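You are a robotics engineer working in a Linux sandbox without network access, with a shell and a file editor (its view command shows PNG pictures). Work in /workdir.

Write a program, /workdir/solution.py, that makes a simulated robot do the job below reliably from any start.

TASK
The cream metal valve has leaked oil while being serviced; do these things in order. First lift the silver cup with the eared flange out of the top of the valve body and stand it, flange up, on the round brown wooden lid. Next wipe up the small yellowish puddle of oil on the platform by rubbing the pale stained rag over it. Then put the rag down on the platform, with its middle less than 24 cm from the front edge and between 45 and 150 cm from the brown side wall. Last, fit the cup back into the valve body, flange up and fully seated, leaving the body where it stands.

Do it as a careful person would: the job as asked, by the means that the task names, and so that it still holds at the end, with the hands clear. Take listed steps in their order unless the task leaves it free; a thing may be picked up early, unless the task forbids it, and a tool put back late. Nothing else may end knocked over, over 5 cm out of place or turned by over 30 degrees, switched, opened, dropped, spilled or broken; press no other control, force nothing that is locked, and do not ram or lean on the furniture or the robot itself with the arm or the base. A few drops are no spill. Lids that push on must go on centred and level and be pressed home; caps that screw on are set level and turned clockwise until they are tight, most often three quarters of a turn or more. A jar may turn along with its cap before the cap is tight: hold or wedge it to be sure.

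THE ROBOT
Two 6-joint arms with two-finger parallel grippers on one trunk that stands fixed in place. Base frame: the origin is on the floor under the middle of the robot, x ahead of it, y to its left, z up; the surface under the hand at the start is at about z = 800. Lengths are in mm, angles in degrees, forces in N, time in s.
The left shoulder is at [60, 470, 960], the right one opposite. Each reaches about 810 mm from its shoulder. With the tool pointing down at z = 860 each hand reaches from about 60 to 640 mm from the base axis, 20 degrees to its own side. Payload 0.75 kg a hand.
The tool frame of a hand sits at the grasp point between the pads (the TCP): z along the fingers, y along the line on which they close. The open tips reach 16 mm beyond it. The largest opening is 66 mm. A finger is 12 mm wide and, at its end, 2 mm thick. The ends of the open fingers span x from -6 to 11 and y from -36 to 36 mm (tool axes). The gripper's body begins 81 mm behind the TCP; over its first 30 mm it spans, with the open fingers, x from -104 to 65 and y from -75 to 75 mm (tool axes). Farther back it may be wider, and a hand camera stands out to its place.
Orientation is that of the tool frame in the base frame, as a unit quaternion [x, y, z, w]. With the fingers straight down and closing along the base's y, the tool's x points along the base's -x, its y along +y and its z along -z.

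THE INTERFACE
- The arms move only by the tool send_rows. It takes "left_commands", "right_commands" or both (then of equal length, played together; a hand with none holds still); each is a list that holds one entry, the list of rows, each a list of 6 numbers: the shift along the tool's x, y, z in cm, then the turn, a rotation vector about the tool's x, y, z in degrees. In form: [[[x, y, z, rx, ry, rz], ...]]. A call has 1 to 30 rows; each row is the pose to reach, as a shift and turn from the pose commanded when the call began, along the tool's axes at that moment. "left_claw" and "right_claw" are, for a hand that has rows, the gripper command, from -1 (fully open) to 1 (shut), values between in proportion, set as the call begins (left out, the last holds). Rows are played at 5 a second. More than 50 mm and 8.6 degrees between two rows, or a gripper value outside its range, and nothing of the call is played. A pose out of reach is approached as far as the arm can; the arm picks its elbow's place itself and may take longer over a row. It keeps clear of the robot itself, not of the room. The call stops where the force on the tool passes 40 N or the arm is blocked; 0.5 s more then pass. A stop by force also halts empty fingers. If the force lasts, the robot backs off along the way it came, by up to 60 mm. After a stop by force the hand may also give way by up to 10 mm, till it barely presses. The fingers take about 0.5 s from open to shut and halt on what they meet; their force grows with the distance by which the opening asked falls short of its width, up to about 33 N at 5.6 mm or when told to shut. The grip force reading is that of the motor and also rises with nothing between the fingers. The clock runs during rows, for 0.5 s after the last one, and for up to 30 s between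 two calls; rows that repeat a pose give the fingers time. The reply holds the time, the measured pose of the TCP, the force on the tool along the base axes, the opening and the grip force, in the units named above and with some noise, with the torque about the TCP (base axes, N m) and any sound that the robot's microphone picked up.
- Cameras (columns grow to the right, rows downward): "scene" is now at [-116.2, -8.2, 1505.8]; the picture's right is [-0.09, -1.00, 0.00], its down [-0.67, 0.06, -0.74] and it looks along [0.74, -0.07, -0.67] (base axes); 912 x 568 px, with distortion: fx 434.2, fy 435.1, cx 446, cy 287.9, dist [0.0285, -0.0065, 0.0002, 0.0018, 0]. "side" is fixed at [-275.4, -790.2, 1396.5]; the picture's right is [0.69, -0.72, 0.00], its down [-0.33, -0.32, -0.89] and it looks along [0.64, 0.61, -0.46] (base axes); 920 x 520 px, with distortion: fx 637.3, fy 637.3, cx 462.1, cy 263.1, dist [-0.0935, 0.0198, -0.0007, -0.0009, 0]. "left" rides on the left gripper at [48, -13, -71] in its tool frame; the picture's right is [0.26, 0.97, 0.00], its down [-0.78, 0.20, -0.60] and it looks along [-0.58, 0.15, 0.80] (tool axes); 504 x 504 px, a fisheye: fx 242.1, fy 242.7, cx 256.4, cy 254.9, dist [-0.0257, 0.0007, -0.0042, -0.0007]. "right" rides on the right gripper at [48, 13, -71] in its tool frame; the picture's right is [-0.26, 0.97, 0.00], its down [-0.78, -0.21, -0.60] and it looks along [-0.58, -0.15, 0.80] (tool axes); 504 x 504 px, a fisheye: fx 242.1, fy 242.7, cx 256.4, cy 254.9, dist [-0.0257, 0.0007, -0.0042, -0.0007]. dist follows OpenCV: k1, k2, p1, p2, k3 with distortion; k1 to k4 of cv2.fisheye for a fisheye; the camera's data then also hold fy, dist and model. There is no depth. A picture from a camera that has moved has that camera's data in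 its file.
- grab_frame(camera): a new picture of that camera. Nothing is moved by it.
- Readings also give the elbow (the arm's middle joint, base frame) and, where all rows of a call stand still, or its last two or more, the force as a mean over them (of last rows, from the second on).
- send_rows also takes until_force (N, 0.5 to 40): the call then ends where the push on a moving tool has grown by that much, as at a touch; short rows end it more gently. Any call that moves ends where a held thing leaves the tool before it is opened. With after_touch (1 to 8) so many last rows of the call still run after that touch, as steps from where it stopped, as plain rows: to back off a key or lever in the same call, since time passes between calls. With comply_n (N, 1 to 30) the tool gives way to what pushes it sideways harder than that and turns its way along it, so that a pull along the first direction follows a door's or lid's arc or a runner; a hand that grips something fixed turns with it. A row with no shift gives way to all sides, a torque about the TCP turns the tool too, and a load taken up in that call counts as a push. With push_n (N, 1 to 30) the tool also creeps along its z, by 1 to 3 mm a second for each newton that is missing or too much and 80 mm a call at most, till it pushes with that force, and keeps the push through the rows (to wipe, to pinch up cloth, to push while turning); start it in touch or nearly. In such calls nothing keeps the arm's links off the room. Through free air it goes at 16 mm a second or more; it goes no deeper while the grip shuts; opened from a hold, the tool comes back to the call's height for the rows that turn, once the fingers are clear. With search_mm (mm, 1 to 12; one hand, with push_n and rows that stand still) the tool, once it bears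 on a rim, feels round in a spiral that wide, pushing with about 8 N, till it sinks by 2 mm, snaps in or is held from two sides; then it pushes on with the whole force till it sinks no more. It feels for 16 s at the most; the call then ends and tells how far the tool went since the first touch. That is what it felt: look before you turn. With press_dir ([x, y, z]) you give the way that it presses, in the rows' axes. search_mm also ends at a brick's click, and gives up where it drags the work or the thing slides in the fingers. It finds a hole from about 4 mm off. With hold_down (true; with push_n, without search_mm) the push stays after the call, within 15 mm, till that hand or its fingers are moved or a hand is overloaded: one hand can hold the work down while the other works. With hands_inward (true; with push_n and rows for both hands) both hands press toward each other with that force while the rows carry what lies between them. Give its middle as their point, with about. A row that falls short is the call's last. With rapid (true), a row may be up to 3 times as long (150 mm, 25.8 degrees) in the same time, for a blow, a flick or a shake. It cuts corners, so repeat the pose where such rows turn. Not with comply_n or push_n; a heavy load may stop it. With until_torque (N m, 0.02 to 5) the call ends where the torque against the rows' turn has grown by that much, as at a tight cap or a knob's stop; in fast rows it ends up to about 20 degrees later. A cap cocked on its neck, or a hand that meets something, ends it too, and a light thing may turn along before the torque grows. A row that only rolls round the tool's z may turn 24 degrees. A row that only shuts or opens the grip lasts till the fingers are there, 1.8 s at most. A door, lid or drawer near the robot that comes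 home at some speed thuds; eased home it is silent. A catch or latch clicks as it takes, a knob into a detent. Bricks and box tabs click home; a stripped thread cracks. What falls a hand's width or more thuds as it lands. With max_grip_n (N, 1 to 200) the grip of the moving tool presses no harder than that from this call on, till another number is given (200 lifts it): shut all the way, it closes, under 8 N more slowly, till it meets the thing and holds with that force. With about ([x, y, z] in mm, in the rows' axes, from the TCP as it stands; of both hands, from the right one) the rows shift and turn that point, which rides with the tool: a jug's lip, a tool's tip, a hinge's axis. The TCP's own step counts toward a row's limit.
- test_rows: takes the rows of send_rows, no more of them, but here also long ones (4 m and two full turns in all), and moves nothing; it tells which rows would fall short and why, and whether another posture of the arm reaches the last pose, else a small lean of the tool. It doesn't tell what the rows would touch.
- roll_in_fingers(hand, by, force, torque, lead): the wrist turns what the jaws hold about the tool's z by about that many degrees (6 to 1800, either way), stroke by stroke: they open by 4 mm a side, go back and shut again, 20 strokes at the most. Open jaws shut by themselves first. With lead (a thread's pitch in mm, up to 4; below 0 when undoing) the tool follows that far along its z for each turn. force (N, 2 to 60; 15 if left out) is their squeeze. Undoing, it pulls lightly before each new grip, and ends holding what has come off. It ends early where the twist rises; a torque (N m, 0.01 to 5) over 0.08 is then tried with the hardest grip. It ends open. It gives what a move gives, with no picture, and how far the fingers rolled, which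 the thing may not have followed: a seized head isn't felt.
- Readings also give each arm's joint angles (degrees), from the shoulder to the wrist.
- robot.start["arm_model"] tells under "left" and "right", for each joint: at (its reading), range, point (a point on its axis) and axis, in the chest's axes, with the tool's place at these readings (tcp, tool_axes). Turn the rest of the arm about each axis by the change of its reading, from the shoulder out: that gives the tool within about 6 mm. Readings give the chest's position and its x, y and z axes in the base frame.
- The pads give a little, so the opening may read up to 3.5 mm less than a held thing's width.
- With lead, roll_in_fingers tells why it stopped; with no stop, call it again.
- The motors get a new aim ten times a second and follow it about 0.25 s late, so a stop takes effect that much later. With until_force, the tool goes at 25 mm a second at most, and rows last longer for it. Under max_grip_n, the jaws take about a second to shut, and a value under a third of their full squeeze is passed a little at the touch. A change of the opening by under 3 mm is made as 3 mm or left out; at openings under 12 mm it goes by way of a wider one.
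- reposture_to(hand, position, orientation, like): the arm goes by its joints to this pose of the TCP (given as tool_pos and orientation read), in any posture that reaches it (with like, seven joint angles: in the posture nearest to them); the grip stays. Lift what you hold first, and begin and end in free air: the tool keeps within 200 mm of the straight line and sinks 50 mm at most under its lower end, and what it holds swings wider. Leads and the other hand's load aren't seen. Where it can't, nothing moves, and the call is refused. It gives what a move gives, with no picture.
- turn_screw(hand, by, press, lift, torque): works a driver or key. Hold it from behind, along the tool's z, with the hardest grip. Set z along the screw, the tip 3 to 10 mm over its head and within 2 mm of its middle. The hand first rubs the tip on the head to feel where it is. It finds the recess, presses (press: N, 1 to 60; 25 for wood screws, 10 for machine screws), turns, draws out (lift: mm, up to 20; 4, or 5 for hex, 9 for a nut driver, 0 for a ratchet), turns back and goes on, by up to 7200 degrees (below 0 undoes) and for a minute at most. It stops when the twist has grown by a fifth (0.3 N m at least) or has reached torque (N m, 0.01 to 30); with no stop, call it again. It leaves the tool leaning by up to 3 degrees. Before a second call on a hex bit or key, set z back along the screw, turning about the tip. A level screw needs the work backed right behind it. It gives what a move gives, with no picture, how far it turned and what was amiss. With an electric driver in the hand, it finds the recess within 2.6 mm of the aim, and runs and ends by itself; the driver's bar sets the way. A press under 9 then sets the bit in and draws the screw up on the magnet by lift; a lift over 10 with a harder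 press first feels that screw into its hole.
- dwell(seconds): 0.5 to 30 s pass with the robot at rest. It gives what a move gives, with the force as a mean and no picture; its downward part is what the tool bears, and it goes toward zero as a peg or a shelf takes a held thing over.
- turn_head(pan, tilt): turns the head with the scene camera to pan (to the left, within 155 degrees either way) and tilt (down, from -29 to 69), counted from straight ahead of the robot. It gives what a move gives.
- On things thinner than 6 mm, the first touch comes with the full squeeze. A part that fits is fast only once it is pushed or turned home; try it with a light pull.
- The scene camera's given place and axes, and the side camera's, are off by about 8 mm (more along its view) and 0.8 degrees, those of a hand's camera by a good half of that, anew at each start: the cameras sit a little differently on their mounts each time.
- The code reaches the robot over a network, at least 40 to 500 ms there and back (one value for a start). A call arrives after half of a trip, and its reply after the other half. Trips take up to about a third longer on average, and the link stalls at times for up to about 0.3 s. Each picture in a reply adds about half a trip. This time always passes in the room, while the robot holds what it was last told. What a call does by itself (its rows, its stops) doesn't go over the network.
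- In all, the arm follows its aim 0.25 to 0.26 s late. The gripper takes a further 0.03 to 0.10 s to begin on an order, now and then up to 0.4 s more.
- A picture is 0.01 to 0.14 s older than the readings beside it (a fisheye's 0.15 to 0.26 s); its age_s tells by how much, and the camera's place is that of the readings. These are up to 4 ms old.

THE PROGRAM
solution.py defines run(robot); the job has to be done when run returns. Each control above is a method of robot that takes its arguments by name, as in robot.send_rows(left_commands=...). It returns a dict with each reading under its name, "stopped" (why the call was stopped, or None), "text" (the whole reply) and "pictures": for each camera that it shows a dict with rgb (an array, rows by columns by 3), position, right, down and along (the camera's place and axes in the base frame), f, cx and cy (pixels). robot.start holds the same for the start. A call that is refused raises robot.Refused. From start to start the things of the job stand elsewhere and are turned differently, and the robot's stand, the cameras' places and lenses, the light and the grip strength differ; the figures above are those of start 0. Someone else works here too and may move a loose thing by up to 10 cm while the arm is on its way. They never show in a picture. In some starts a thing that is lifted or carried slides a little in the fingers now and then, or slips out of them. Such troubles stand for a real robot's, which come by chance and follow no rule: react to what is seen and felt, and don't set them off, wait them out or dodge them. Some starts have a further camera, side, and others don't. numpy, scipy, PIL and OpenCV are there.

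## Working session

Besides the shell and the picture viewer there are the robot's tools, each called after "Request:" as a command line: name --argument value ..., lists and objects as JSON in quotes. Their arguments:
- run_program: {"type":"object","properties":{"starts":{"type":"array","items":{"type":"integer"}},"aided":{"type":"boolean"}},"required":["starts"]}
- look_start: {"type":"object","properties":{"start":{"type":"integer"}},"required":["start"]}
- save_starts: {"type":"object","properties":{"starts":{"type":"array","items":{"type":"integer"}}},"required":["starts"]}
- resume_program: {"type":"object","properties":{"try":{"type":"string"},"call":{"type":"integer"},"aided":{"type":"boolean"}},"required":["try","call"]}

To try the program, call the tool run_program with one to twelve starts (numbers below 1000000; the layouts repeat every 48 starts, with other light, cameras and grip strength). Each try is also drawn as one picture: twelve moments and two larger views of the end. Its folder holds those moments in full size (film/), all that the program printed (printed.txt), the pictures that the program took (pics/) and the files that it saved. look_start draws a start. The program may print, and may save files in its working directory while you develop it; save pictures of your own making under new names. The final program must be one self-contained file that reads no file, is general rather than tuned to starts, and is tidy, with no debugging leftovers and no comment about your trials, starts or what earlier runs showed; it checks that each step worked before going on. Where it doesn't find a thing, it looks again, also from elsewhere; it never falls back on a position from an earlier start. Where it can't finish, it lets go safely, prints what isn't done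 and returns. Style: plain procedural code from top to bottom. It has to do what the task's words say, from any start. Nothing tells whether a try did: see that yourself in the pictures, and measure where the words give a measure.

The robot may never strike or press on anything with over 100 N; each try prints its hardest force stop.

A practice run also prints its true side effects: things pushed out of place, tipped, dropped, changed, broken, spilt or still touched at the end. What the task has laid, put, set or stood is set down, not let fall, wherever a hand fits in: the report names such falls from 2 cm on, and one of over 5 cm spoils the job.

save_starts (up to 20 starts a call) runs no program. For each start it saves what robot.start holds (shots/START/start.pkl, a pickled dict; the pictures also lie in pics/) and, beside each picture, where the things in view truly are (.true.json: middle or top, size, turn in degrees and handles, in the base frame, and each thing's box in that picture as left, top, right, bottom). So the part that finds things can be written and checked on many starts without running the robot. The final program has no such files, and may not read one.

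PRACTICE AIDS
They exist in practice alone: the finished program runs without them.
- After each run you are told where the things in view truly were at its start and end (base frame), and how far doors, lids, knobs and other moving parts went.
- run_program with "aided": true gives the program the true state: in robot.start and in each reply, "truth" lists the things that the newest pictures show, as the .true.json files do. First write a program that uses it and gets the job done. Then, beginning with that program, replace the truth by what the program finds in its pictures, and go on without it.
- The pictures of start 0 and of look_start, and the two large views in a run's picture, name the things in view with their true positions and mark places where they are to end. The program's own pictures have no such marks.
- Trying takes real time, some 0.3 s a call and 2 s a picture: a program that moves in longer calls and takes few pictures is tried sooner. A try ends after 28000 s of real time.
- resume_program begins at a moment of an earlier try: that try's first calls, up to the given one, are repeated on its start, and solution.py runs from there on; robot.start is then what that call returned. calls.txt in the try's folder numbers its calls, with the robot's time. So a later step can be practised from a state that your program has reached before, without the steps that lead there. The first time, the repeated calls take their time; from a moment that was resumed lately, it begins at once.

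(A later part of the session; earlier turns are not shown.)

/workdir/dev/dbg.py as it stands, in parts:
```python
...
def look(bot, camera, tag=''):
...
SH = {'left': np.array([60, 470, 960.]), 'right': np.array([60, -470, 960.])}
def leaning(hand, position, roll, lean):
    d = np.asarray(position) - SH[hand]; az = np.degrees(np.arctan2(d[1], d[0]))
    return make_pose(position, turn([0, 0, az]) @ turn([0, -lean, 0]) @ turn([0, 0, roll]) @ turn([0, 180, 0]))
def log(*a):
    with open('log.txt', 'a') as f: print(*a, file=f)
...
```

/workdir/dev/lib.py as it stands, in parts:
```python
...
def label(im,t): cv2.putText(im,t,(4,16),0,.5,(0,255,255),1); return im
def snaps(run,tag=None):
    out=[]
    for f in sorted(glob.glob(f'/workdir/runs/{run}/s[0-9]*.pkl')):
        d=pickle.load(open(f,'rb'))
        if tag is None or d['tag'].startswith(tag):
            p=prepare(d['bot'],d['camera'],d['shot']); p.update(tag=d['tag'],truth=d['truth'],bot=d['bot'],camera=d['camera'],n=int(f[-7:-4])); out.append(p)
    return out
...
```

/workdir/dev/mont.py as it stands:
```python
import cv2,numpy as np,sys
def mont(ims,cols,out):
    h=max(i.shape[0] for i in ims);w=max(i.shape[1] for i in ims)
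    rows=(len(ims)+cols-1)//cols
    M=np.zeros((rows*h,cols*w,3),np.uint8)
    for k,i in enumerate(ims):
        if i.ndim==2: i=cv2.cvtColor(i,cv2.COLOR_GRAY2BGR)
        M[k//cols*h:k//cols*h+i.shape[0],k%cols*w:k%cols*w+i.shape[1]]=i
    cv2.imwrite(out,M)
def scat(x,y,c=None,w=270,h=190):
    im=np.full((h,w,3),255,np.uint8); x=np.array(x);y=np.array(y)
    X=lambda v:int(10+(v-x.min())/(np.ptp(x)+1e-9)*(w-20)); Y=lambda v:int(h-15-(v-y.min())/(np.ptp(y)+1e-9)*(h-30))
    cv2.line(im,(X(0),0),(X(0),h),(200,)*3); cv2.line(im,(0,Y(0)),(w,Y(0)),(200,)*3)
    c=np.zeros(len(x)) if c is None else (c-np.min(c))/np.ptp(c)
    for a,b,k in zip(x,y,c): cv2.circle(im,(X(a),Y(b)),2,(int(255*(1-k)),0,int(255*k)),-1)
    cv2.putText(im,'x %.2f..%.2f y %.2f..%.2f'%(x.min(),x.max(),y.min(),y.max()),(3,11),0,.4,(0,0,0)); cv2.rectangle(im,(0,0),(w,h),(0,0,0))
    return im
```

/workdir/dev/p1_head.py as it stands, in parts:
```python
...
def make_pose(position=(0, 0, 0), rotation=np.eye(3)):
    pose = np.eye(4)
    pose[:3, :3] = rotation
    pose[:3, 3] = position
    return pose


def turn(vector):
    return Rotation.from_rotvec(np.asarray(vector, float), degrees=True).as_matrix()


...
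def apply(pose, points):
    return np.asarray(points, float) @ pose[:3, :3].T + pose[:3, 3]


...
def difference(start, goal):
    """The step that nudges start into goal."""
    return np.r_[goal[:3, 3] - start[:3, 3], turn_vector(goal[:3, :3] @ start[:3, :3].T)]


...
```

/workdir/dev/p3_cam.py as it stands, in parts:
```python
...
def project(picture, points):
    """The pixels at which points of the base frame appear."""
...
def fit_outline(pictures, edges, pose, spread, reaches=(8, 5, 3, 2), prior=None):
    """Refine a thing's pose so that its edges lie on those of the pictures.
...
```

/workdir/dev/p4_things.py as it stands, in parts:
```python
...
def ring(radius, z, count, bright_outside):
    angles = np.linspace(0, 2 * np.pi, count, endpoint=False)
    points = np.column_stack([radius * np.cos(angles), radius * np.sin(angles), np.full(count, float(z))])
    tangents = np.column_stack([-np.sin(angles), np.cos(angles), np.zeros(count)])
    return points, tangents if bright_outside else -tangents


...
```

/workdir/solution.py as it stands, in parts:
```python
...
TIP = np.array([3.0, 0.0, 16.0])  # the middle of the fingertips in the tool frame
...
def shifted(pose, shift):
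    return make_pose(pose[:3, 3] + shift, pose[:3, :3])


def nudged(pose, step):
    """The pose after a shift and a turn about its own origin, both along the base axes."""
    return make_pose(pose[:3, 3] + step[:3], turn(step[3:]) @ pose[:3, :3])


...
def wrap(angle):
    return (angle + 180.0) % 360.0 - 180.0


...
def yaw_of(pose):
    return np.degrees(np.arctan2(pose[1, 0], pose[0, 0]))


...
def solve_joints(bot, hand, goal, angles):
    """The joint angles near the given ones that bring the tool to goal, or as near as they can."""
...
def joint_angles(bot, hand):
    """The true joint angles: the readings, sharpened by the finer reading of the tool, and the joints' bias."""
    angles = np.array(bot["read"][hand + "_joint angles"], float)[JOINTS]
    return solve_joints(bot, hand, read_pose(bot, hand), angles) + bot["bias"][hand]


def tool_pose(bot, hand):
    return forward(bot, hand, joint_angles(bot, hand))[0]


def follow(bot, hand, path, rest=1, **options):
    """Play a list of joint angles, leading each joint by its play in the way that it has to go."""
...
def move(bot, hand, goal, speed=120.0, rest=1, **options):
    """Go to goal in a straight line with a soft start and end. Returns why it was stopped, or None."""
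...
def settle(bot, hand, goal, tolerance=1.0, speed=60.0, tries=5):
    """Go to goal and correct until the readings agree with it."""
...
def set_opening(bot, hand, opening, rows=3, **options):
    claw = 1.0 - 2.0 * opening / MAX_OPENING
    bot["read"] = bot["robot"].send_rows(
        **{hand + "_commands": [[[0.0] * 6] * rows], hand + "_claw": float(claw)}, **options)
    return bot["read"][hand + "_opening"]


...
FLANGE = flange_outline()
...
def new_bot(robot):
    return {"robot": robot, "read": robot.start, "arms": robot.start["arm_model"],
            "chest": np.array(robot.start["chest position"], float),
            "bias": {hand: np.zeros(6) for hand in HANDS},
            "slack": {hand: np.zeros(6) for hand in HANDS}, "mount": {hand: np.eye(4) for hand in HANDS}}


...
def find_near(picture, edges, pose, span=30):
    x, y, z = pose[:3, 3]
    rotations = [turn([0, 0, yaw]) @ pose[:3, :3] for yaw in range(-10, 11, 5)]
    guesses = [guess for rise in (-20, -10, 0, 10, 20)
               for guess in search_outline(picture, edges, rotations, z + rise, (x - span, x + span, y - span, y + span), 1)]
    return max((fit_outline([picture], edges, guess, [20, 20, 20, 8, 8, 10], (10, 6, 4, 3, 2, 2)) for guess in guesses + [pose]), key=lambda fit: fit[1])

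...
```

View /workdir/dev/m.png

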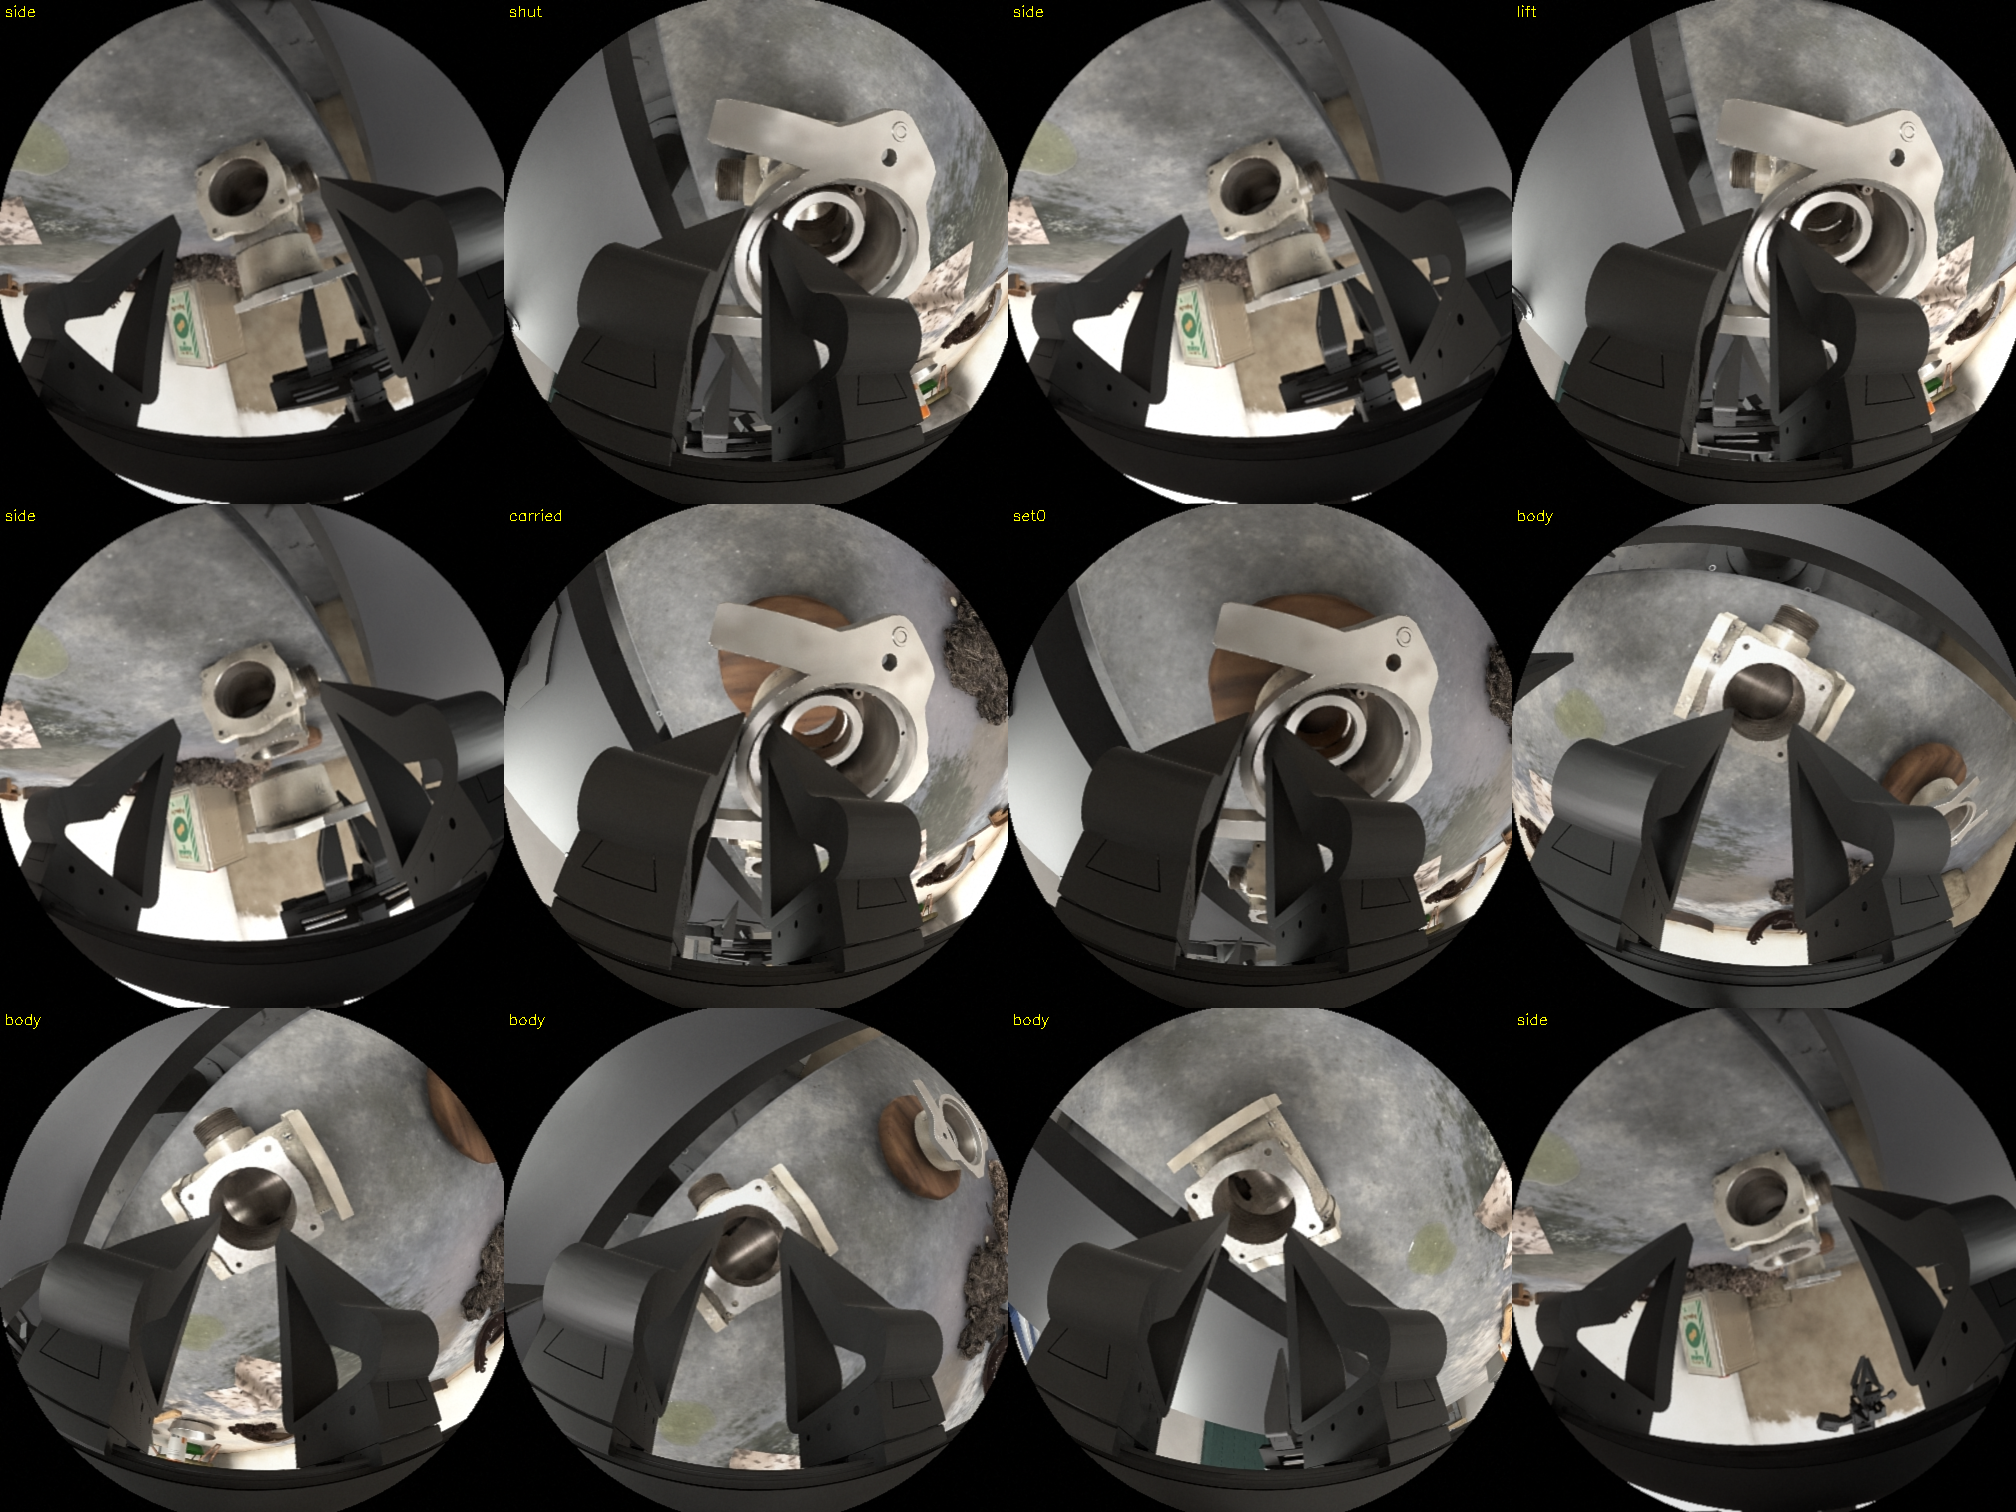

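```bash
cd /workdir/dev; cat >> lib.py <<'E'
def rect(p,pose,half=70,s=6,z=0):
    g=(np.arange(2*half*s)-half*s)/s; X,Y=np.meshgrid(g,-g)
    uv=project(p,apply(pose,np.stack([X,Y,z+0*X],-1))).astype(np.float32)
    im=cv2.remap(p['rgb'][:,:,::-1],uv,None,cv2.INTER_CUBIC)
    for a in range(-half,half,10):
        for b in range(-half,half,10): cv2.circle(im,(half*s+s*a,half*s-s*b),1 if a and b else 2,(0,0,255) if a and b else (255,0,0),-1)
    return im
def tbody(T,h=8):
    R=turn([0,0,T['valve body seat']['yaw']])@turn([7,0,0]); return make_pose(np.array(T['valve body seat']['top'])+h*R[:,2],R)
E
python3 -c "
from lib import *
P=snaps('006_start0')
def e(eye,p):
    a,b=ring(23,0,60,True); return a,b,np.ones(60,bool)
ims=[]
for p in [p for p in P if p['tag']=='body']:
    b=tbody(p['truth']); f,q=fit_outline([p],e,b,[10,10,10,.1,.1,.1],(12,8,4,2)); print(q,difference(b,f))
    ims.append(rect(p,f,60,5))
S=[p for p in P if p['tag']=='side']
for p in (S[0],S[2]): ims.append(cv2.resize(p['rgb'][170:370,180:380,::-1][::-1,::-1],None,fx=3,fy=3,interpolation=cv2.INTER_CUBIC))
mont(ims,3,'m.png')
"
```

```text
0.9659488604295927 [ 3.67 -0.49  0.84 -0.   -0.   -0.  ]
0.9598392013056483 [ 3.39  0.86  0.57 -0.   -0.    0.  ]
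0.973853457374331 [ 2.42  1.11 -0.11 -0.    0.   -0.  ]
0.8881553032537745 [ 4.76  1.58  0.02  0.   -0.    0.  ]
```

View /workdir/dev/m.png

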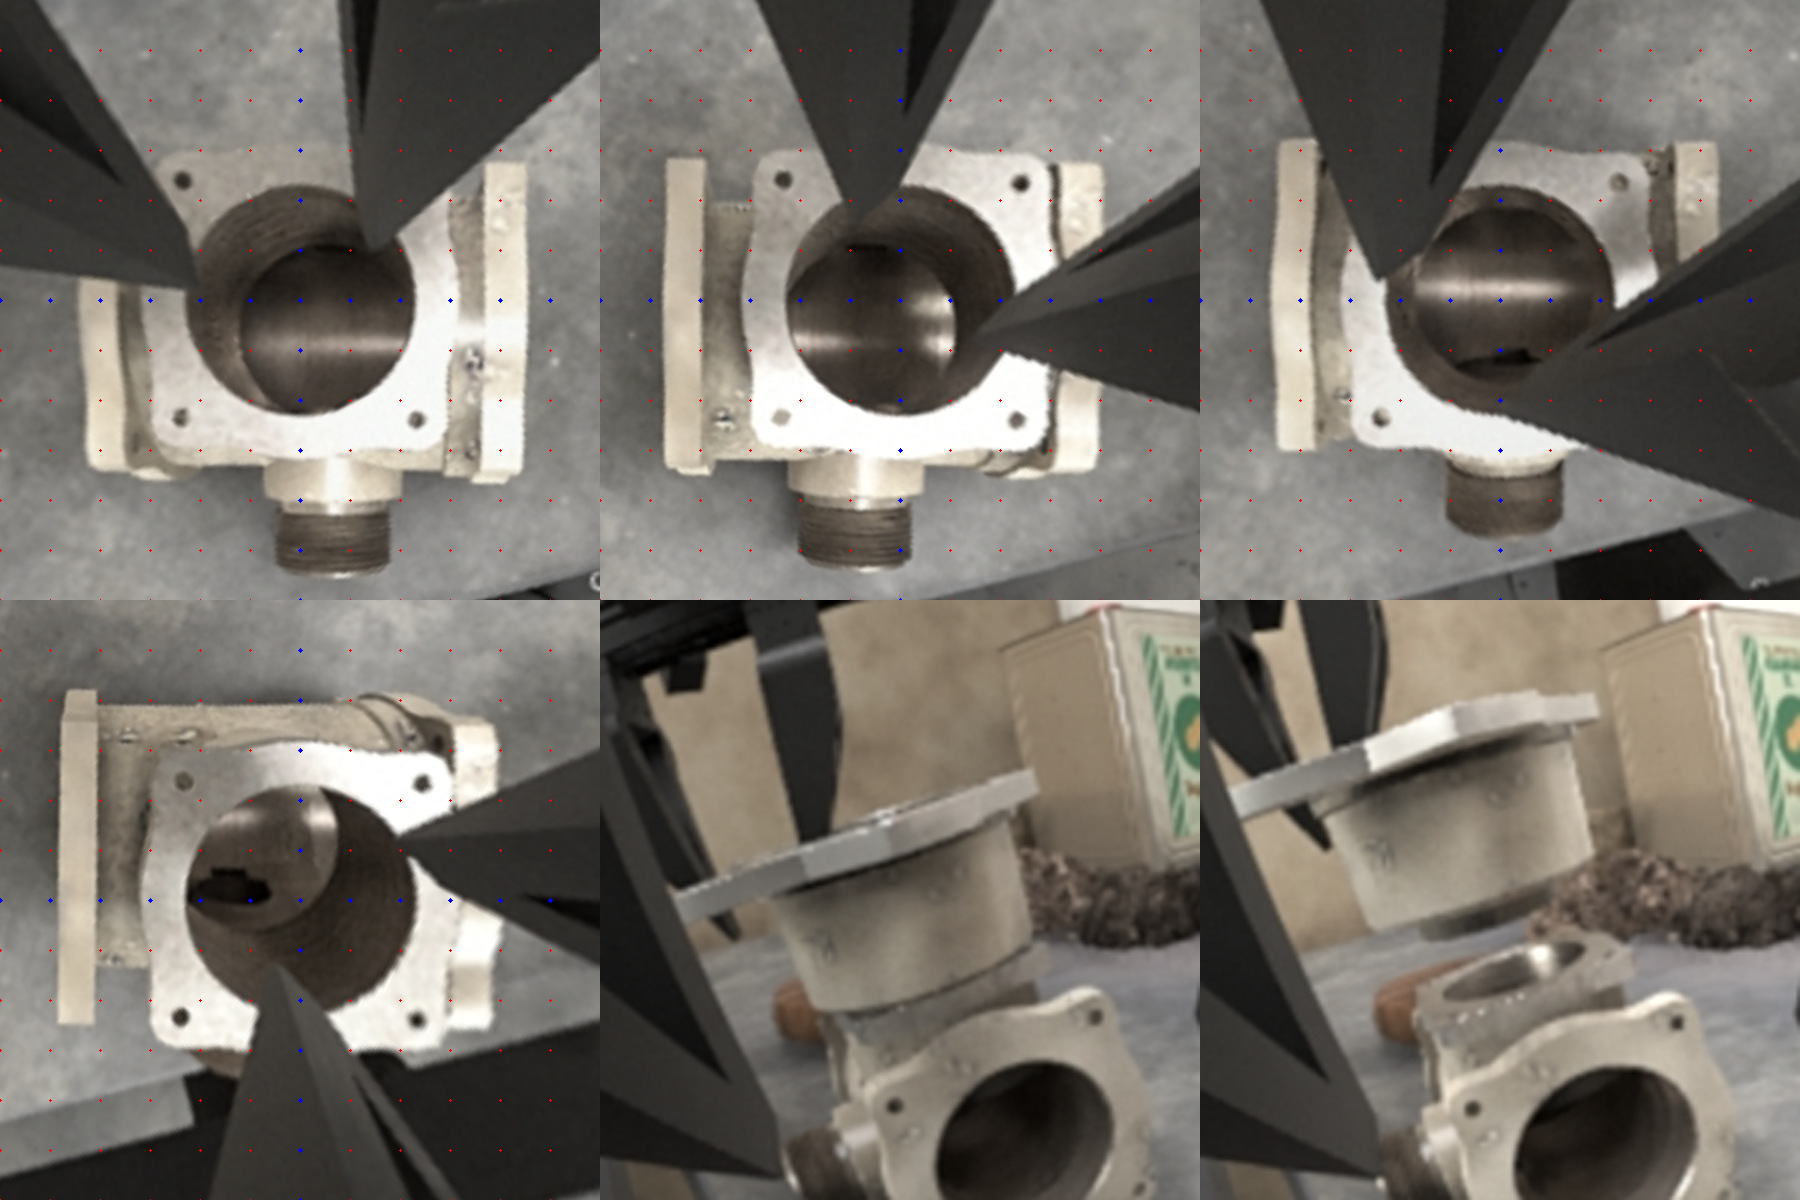

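```bash
cd /workdir/dev; cat >> dbg.py <<'E'
def grip_pose2(phi, flip, lean, depth, tilt):
    R = turn([tilt, 0, 0]) @ turn([0, lean, 0]) @ turn([0, 0, 180 * flip]) @ turn([0, 180, 0])
    back = np.linspace(0, 55, 56)
    face = np.vstack([np.column_stack([x0 + k * back, 0.1 * back, 16 - back]) for x0, k in ((8.0, 0.21), (-1.3, -0.36))])
    outward = np.sign(R[1, 1])
    inner = (face * [1, -outward, 1] - TIP) @ R.T - [0, 0, depth]
    inner = inner[inner[:, 2] < 0]
    bore = np.where(inner[:, 2] > -7.7, 35.5, 32.0 + 0.08 * (inner[:, 2] + 7.7))
    xs = np.arange(-20, 20.1, 0.5)
    room = np.array([np.min(np.sqrt(np.maximum(bore ** 2 - (inner[:, 0] + x) ** 2, 0)) - inner[:, 1]) for x in xs])
    x, yin = xs[np.argmax(room)], room.max()
    fl = np.vstack([FLANGE[0], FLANGE[0] - [0, 0, 7]]) @ turn([0, 0, phi - 90])
    fl = fl[fl[:, 1] > 0]
    loc = (fl - [x, 0, -depth]) @ R + TIP; b = 16 - loc[:, 2]
    on = (b > 0) & (loc[:, 0] < 8 + .21 * b + 1) & (loc[:, 0] > -1.3 - .36 * b - 1)
    yout = np.max(outward * loc[on, 1] - 0.1 * b[on])
    tip = np.array([x, (yin + yout) / 2, -depth])
    return make_pose(rotation=turn([0, 0, phi - 90])) @ make_pose(tip - R @ TIP, R), yout - yin, x
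def jmove(bot, hand, q):
    q0 = joint_angles(bot, hand); n = int(np.ceil(np.abs(q - q0).max() / 4)) + 1
    path = list(np.linspace(q0, q, n + 1)[1:])
    for k in range(0, n, 27): follow(bot, hand, path[k:k + 27], 0)
def best_q(bot, hand, g):
    d = g[:3, 3] - SH[hand]; az = np.degrees(np.arctan2(d[1], d[0]))
    q = solve_joints(bot, hand, g, np.array([-az if hand == 'left' else az, 20, 80, 0, 70, wrap(az - yaw_of(g) - 180) * (-1 if hand == 'left' else 1)]))
    q[5] = wrap(q[5]); return q
E
cat > e5.py <<'E'
TR = TRIALS
def run(robot):
    inv = np.linalg.inv
    bot = new_bot(robot) if 'arm_model' in robot.start else None
    bot['mount']['left'] = nudged(np.eye(4), np.array([5, 1.9, -4.8, 0, .4, .1])); bot['bias']['left'] = np.array([-0.2, 0.4, -0.3, -0.7, -0.3, -0.7])
    cup = make_pose([363, 289, 894], turn([0, 0, -114]))
    jmove(bot, 'right', best_q(bot, 'right', leaning('right', [350, -400, 1080], 0, 0)))
    for phi, flip, lean, depth, tilt in TR:
        G, w, x = grip_pose2(phi, flip, lean, depth, tilt); g = cup @ G
        q = best_q(bot, 'left', shifted(g, [0, 0, 90])); log('---', phi, flip, lean, depth, tilt, 'width %.1f' % w, x, q)
        if abs(q[5]) > 170 or q[4] > 122: continue
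        jmove(bot, 'left', q); set_opening(bot, 'left', w + 16)
        settle(bot, 'left', shifted(g, [0, 0, depth + 15]))
        p = look(bot, 'left', 'pre'); cup, qq = find_near(p, cup_edges, cup); g = cup @ G
        if qq < .6: log('lost'); return
        def seen(tag):
            p = look(bot, 'left', tag); pose, q = find_near(p, cup_edges, p['tool'] @ inv(G))
            log(tag, '%.2f' % q, difference(np.eye(4), make_pose(rotation=turn([0, 0, 90 - phi])) @ G @ inv(p['tool']) @ pose @ make_pose(rotation=turn([0, 0, phi - 90]))), bot['read']['left_opening'], bot['read']['stopped'] or '')
            return inv(p['tool']) @ pose
        settle(bot, 'left', g, speed=40)
        set_opening(bot, 'left', 0)
        move(bot, 'left', shifted(g, [0, 0, 15]), 25); seen('lift')
        robot.dwell(seconds=15); H = seen('wait')
        move(bot, 'left', shifted(cup, [0, 0, 6]) @ inv(H), 20); move(bot, 'left', shifted(cup, [0, 0, -2]) @ inv(H), 20)
        set_opening(bot, 'left', w + 16)
        move(bot, 'left', shifted(tool_pose(bot, 'left'), [0, 0, 90]))
E
(echo "TRIALS=[(-90,1,0,22,-5),(-90,1,0,22,-9),(-90,1,20,20,-5),(-90,1,35,18,-5),(-90,1,-20,20,-5),(-90,1,-35,18,-5),(-90,1,45,16,-5),(-72,1,20,20,-5),(-108,1,20,20,-5),(90,0,0,22,-5),(90,0,-20,20,-5),(90,0,-35,18,-5),(90,0,30,18,-5),(52,0,0,22,-5),(52,0,-25,18,-5),(2,0,0,22,-5),(2,0,25,18,-5),(2,0,-25,18,-5)]"; cat p[0-9]_*.py dbg.py e5.py) > ../solution.py; tail -2 ../runs/006_start0/calls.txt
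```

```text
84 118.2 s grab_frame
85 118.3 s grab_frame
```

Request:
resume_program --try "006_start0" --call 83 --aided true

```text
start 0: the program ran to its end; ended at 285 s after 80 calls; force stops 0; side effects: none; picture: runs/007_start0/film.png
truly, at the start (base frame, mm): flanged cup middle [284.0, 60.0, 905.0], turned -114.0 degrees; wooden lid middle [361.0, 291.0, 819.0], turned 85.0 degrees; wiping rag middle [579.0, -228.0, 806.0], its own corners [[458.0, -143.0, 801.0], [508.0, -322.0, 801.0], [663.0, -364.0, 801.0], [610.0, -90.0, 801.0]], 78% lying open; platform front strip top [340.0, -100.0, 800.0], turned -90.0 degrees; valve body seat top [291.0, 58.0, 877.0], turned -102.0 degrees; valve body middle [284.0, 61.0, 841.0], turned -102.0 degrees
truly, at the end (base frame, mm): flanged cup middle [308.0, 381.0, 828.0], turned -64.0 degrees; wooden lid middle [362.0, 290.0, 819.0], turned 85.0 degrees; wiping rag middle [579.0, -228.0, 806.0], its own corners [[458.0, -143.0, 801.0], [508.0, -322.0, 801.0], [663.0, -364.0, 801.0], [610.0, -90.0, 801.0]], 78% lying open; platform front strip top [340.0, -100.0, 800.0], turned -90.0 degrees; valve body seat top [288.0, 61.0, 877.0], turned -104.0 degrees; valve body middle [281.0, 64.0, 841.0], turned -104.0 degrees; flake of brake lining middle [548.0, 396.0, 801.0], turned -82.0 degrees; plaster chip middle [576.0, 349.0, 802.0], turned -60.0 degrees; oily cotton waste middle [639.0, 273.0, 819.0]; pale cotton waste middle [616.0, 474.0, 825.0]; wire brush middle [515.0, -550.0, 820.0], turned -86.0 degrees; degreaser spray trigger middle [527.0, -716.0, 1025.0], turned to -0.0 degrees (shut 0.0, open 20.0); nut middle [614.0, -565.0, 818.0], turned -50.0 degrees; steel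 parts dish middle [640.0, -580.0, 821.0], turned -90.0 degrees; degreaser spray middle [540.0, -750.0, 935.0], turned -70.0 degrees; nut middle [666.0, -565.0, 818.0], turned -70.0 degrees
truly, parts that move: degreaser spray trigger turns from 0 (shut) to 20 (open) degrees: -0 at the start, -0 to -0 on the way, -0 at the end
```

```bash
cd /workdir/dev; cat ../runs/007_start0/log.txt; python3 -c "
from lib import *
P=snaps('007_start0')
for p in P: print(p['tag'],{k:v for k,v in p['truth'].get('flanged cup',{}).items() if k in('centre','yaw','tilt')})
ims=[label(cv2.resize(p['rgb'][:,:,::-1],(336,336)),p['tag']) for p in P[-10:]]
mont(ims,5,'m.png')
"
```

```text
--- -90 1 0 22 -5 width 7.1 -0.5 [ 32.7  -8.5 115.7  -0.9  67.9 -81. ]
lift 0.80 [ 0.8  1.5  0.9 -1.   0.3  1.1] 8.7 
wait 0.80 [ 0.7  1.6  0.8 -0.2  0.3  1. ] 8.7 
--- -90 1 0 22 -9 width 6.0 0.5 [ 33.1 -11.2 118.7  -2.3  63.7 -81. ]
lift 0.86 [ 1.7  0.9 -0.3 -1.6  0.6  4.3] 9.0 
wait 0.85 [ 1.8  1.1 -0.4 -1.3  0.5  4.3] 9.0 
--- -90 1 20 20 -5 width 7.6 -2.0 [  18.9   -8.3  117.3   21.1   69.2 -103.9]
lift 0.72 [ 2.7  0.5 -1.5  1.2  0.4  4.4] 9.6 
wait 0.74 [ 2.5  0.6 -1.7  1.6  0.3  4.3] 9.6 
--- -90 1 35 18 -5 width 8.4 -5.0 [   9.9   -4.8  118.3   35.7   74.7 -118.7]
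lift 0.48 [ -5.7 -14.1 -10.4   3.7  -0.2  13.4] 9.4 
wait 0.45 [-44.4 -35.4 -15.5  -0.5   4.2 -10. ] 9.4 
--- -90 1 -20 20 -5 width 8.0 3.0 [ 45.4  -4.8 114.7 -22.2  74.2 -61.1]
lost
pre {'centre': [356.0, 289.0, 866.0], 'yaw': -114.0, 'tilt': 0}
lift {'centre': [354.0, 292.0, 882.0], 'yaw': -113.0, 'tilt': 0}
wait {'centre': [357.0, 291.0, 886.0], 'yaw': -113.0, 'tilt': 0}
pre {'centre': [357.0, 290.0, 866.0], 'yaw': -114.0, 'tilt': 0}
lift {'centre': [357.0, 292.0, 882.0], 'yaw': -110.0, 'tilt': 2}
wait {'centre': [359.0, 290.0, 886.0], 'yaw': -110.0, 'tilt': 2}
pre {'centre': [357.0, 290.0, 866.0], 'yaw': -114.0, 'tilt': 0}
lift {'centre': [357.0, 293.0, 879.0], 'yaw': -109.0, 'tilt': 2}
wait {'centre': [359.0, 293.0, 883.0], 'yaw': -109.0, 'tilt': 1}
pre {'centre': [356.0, 290.0, 866.0], 'yaw': -113.0, 'tilt': 0}
lift {'centre': [352.0, 293.0, 878.0], 'yaw': -109.0, 'tilt': 8}
wait {'centre': [355.0, 292.0, 882.0], 'yaw': -109.0, 'tilt': 8}
pre {'centre': [308.0, 381.0, 828.0], 'yaw': -64.0, 'tilt': 0}
```

View /workdir/dev/m.png

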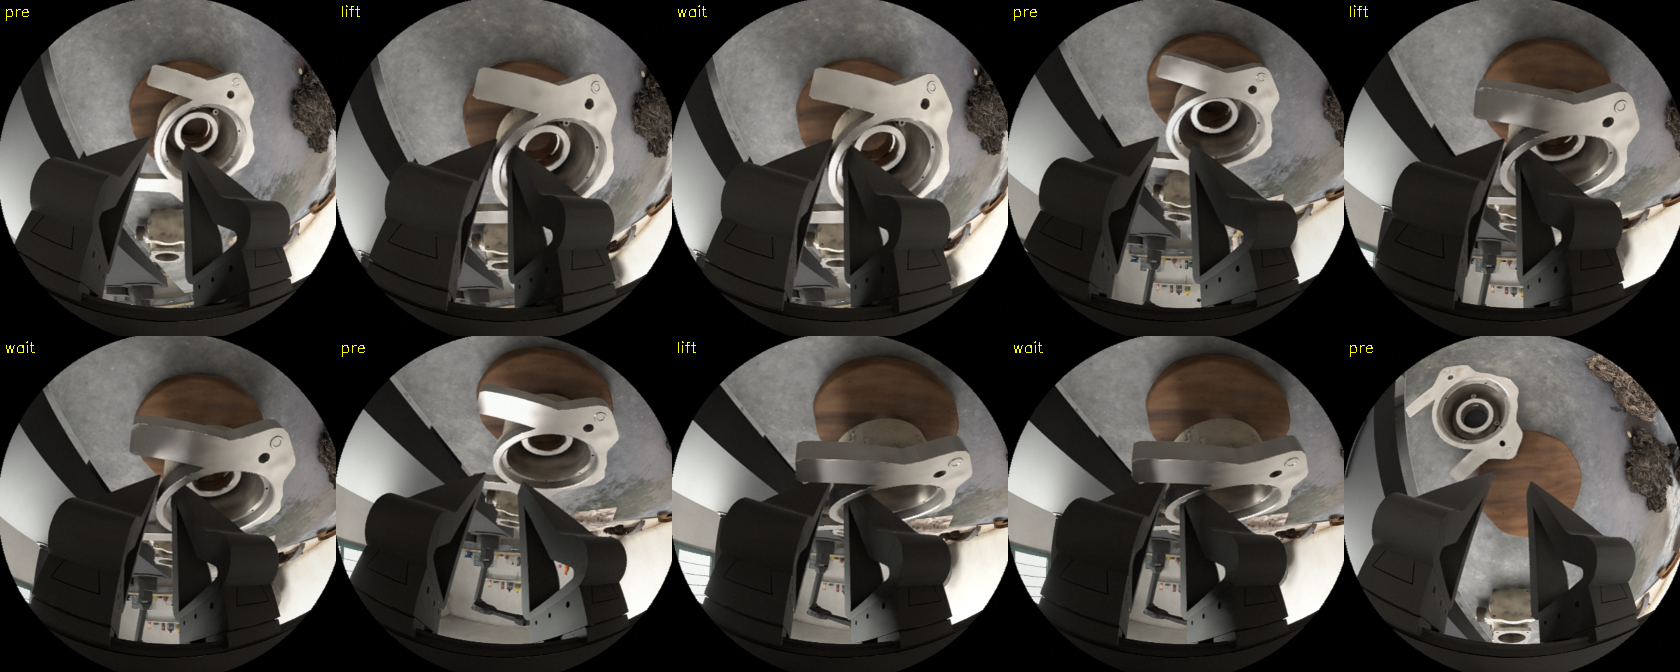

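```bash
cd /workdir/dev; sed -i "s/return inv(p\['tool'\]) @ pose$/return inv(p['tool']) @ pose if q > .6 else inv(G)/" e5.py; (echo "TRIALS=[(-90,1,-20,20,-6),(-90,1,-35,18,-6),(-90,1,-45,16,-6),(-90,1,-35,24,-6),(-72,1,-25,20,-6),(-108,1,-25,20,-6),(-62,1,-25,20,-6),(-118,1,-25,20,-6),(90,0,0,22,-6),(90,0,20,20,-6),(90,0,35,18,-6),(52,0,0,22,-6),(52,0,25,18,-6),(128,0,25,18,-6),(2,0,0,22,-6),(2,0,25,18,-6),(70,0,20,20,-6),(110,0,20,20,-6)]"; cat p[0-9]_*.py dbg.py e5.py) > ../solution.py
```

```text
(no output)
```

Request:
resume_program --try "006_start0" --call 83 --aided true

```text
start 0: the program ran to its end; ended at 585 s after 240 calls; force stops 0; side effects: none; picture: runs/008_start0/film.png
truly, at the start (base frame, mm): flanged cup middle [284.0, 60.0, 905.0], turned -114.0 degrees; wooden lid middle [361.0, 291.0, 819.0], turned 85.0 degrees; wiping rag middle [579.0, -228.0, 806.0], its own corners [[458.0, -143.0, 801.0], [508.0, -322.0, 801.0], [663.0, -364.0, 801.0], [610.0, -90.0, 801.0]], 78% lying open; platform front strip top [340.0, -100.0, 800.0], turned -90.0 degrees; valve body seat top [291.0, 58.0, 877.0], turned -102.0 degrees; valve body middle [284.0, 61.0, 841.0], turned -102.0 degrees
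truly, at the end (base frame, mm): flanged cup middle [295.0, 368.0, 835.0], turned -131.0 degrees; wooden lid middle [362.0, 291.0, 819.0], turned 86.0 degrees; wiping rag middle [579.0, -228.0, 806.0], its own corners [[458.0, -143.0, 801.0], [508.0, -322.0, 801.0], [663.0, -364.0, 801.0], [610.0, -90.0, 801.0]], 78% lying open; platform front strip top [340.0, -100.0, 800.0], turned -90.0 degrees; valve body seat top [288.0, 61.0, 877.0], turned -104.0 degrees; valve body middle [281.0, 64.0, 841.0], turned -104.0 degrees; oily cotton waste middle [639.0, 273.0, 819.0]; pale cotton waste middle [616.0, 474.0, 825.0]; wire brush middle [515.0, -550.0, 820.0], turned -86.0 degrees; degreaser spray trigger middle [527.0, -716.0, 1025.0], turned to -0.0 degrees (shut 0.0, open 20.0); nut middle [614.0, -565.0, 818.0], turned -50.0 degrees; steel parts dish middle [640.0, -580.0, 821.0], turned -90.0 degrees; degreaser spray middle [540.0, -750.0, 935.0], turned -70.0 degrees; nut middle [666.0, -565.0, 818.0], turned -70.0 degrees
truly, parts that move: degreaser spray trigger turns from 0 (shut) to 20 (open) degrees: -0 at the start, -0 to -0 on the way, -0 at the end
```

```bash
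cd /workdir/dev; cat ../runs/008_start0/log.txt
```

```text
--- -90 1 -20 20 -6 width 7.7 3.0 [ 45.4  -4.8 114.1 -21.7  73.9 -60.9]
lift 0.76 [ 0.4  0.5 -2.4  6.2  1.3  0.4] 9.0 
wait 0.79 [ 0.5  0.7 -2.2  6.4  0.9  0.7] 9.0 
--- -90 1 -35 18 -6 width 9.6 9.0 [ 52.5   1.  112.7 -34.3  82.2 -50.9]
lift 0.86 [ 4.   0.2  0.7 -3.2 -1.5  9.1] 9.8 
wait 0.85 [ 3.7  0.2  0.  -2.8 -1.8  9.2] 9.8 
--- -90 1 -45 16 -6 width 22.6 15.0 [ 55.5   4.7 112.7 -40.6  87.6 -45.8]
lift 0.83 [ 8.2  3.6  1.2 -6.3 -7.9 10.4] 9.9 
wait 0.85 [ 8.6  3.9  1.2 -5.7 -8.3 10.6] 9.8 
--- -90 1 -35 24 -6 width 11.4 13.5 [ 51.    1.3 113.2 -34.1  80.5 -51.5]
lift 0.80 [ 3.8 -1.9 -4.   4.1 -6.2  7.5] 8.7 
wait 0.80 [ 4.4 -1.6 -4.4  4.2 -6.4  7.7] 8.7 
--- -72 1 -25 20 -6 width 30.1 4.5 [ 48.9   1.6 108.2 -22.5  85.1 -41.4]
lift 0.80 [ 1.6 10.9 -1.9  1.9 -4.6  9.3] 9.0 
wait 0.80 [ 1.4 10.4 -2.2  2.7 -4.6  9.2] 9.0 
--- -108 1 -25 20 -6 width 8.0 4.5 [ 45.7  -8.4 119.5 -28.   67.9 -74.9]
lift 0.84 [ 2.6  0.1 -3.6  2.1  0.4  2.5] 9.3 
wait 0.84 [ 2.5  0.1 -3.6  2.7  0.4  2.4] 9.3 
--- -62 1 -25 20 -6 width 36.9 4.5 [ 48.3   3.8 105.4 -20.5  88.4 -33.5]
lift 0.83 [ 2.5 14.2 -2.4  0.7 -2.4 20.7] 9.4 
wait 0.82 [ 2.1 14.1 -2.4  1.  -2.6 20.6] 9.4 
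--- -118 1 -25 20 -6 width 8.0 4.5 [ 42.9 -11.6 122.7 -27.3  62.1 -87.4]
lift 0.85 [ 2.1  1.  -2.2 -0.9 -0.2  5.1] 10.0 
wait 0.85 [ 2.2  0.8 -2.3 -0.7 -0.2  5. ] 10.0 
--- 90 0 0 22 -6 width 14.2 0.0 [ 29.6  11.7  90.6  -0.3  83.9 -85.4]
lift 0.36 [ -4.8   6.2 -10.3  10.5  -5.2   4.3] 12.6 
wait 0.36 [-3.8  6.8 -9.9  9.6 -3.6  4.2] 12.6 
--- 90 0 20 20 -6 width 15.3 -3.0 [ 38.5  14.4  89.9 -18.4  87.2 -74.6]
lift 0.89 [-12.2 -46.6 -16.5   0.6  -0.3 -10.8] 0.0 
wait 0.38 [-10.9 -43.7 -15.9  -1.2   2.7 -12.4] 0.0 
--- 90 0 35 18 -6 width 17.3 -9.0 [ 43.8  18.   89.2 -31.6  90.5 -69.8]
lift 0.15 [ -9.3 -26.7 -19.7  -0.3   0.    8.4] 0.0 
wait 0.14 [-10.2 -29.5 -19.4   4.4  -3.9   6.6] 0.0 
--- 52 0 0 22 -6 width 8.4 0.0 [  34.2    0.7  105.5   -4.6   78.7 -130.2]
lost
```

```bash
cd /workdir/dev; python3 -c "
from lib import *
P=snaps('008_start0')
for p in P[24:]: print(p['tag'],{k:v for k,v in p['truth'].get('flanged cup',{}).items() if k in('centre','yaw','tilt')})
ims=[label(cv2.resize(p['rgb'][:,:,::-1],(400,400)),p['tag']) for p in [P[i] for i in (1,4,7,16,24,25,27,28)]]
mont(ims,4,'m.png')
"
```

```text
pre {'centre': [361.0, 298.0, 866.0], 'yaw': -114.0, 'tilt': 0}
lift {'centre': [370.0, 295.0, 871.0], 'yaw': -115.0, 'tilt': 20}
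wait {'centre': [372.0, 294.0, 874.0], 'yaw': -115.0, 'tilt': 21}
pre {'centre': [370.0, 298.0, 866.0], 'yaw': -116.0, 'tilt': 0}
lift {'centre': [332.0, 330.0, 866.0], 'yaw': -126.0, 'tilt': 0}
wait {'centre': [332.0, 330.0, 866.0], 'yaw': -126.0, 'tilt': 0}
pre {'centre': [332.0, 330.0, 866.0], 'yaw': -126.0, 'tilt': 0}
lift {'centre': [295.0, 368.0, 835.0], 'yaw': -131.0, 'tilt': 37}
wait {'centre': [295.0, 368.0, 835.0], 'yaw': -131.0, 'tilt': 37}
pre {'centre': [295.0, 368.0, 835.0], 'yaw': -131.0, 'tilt': 37}
```

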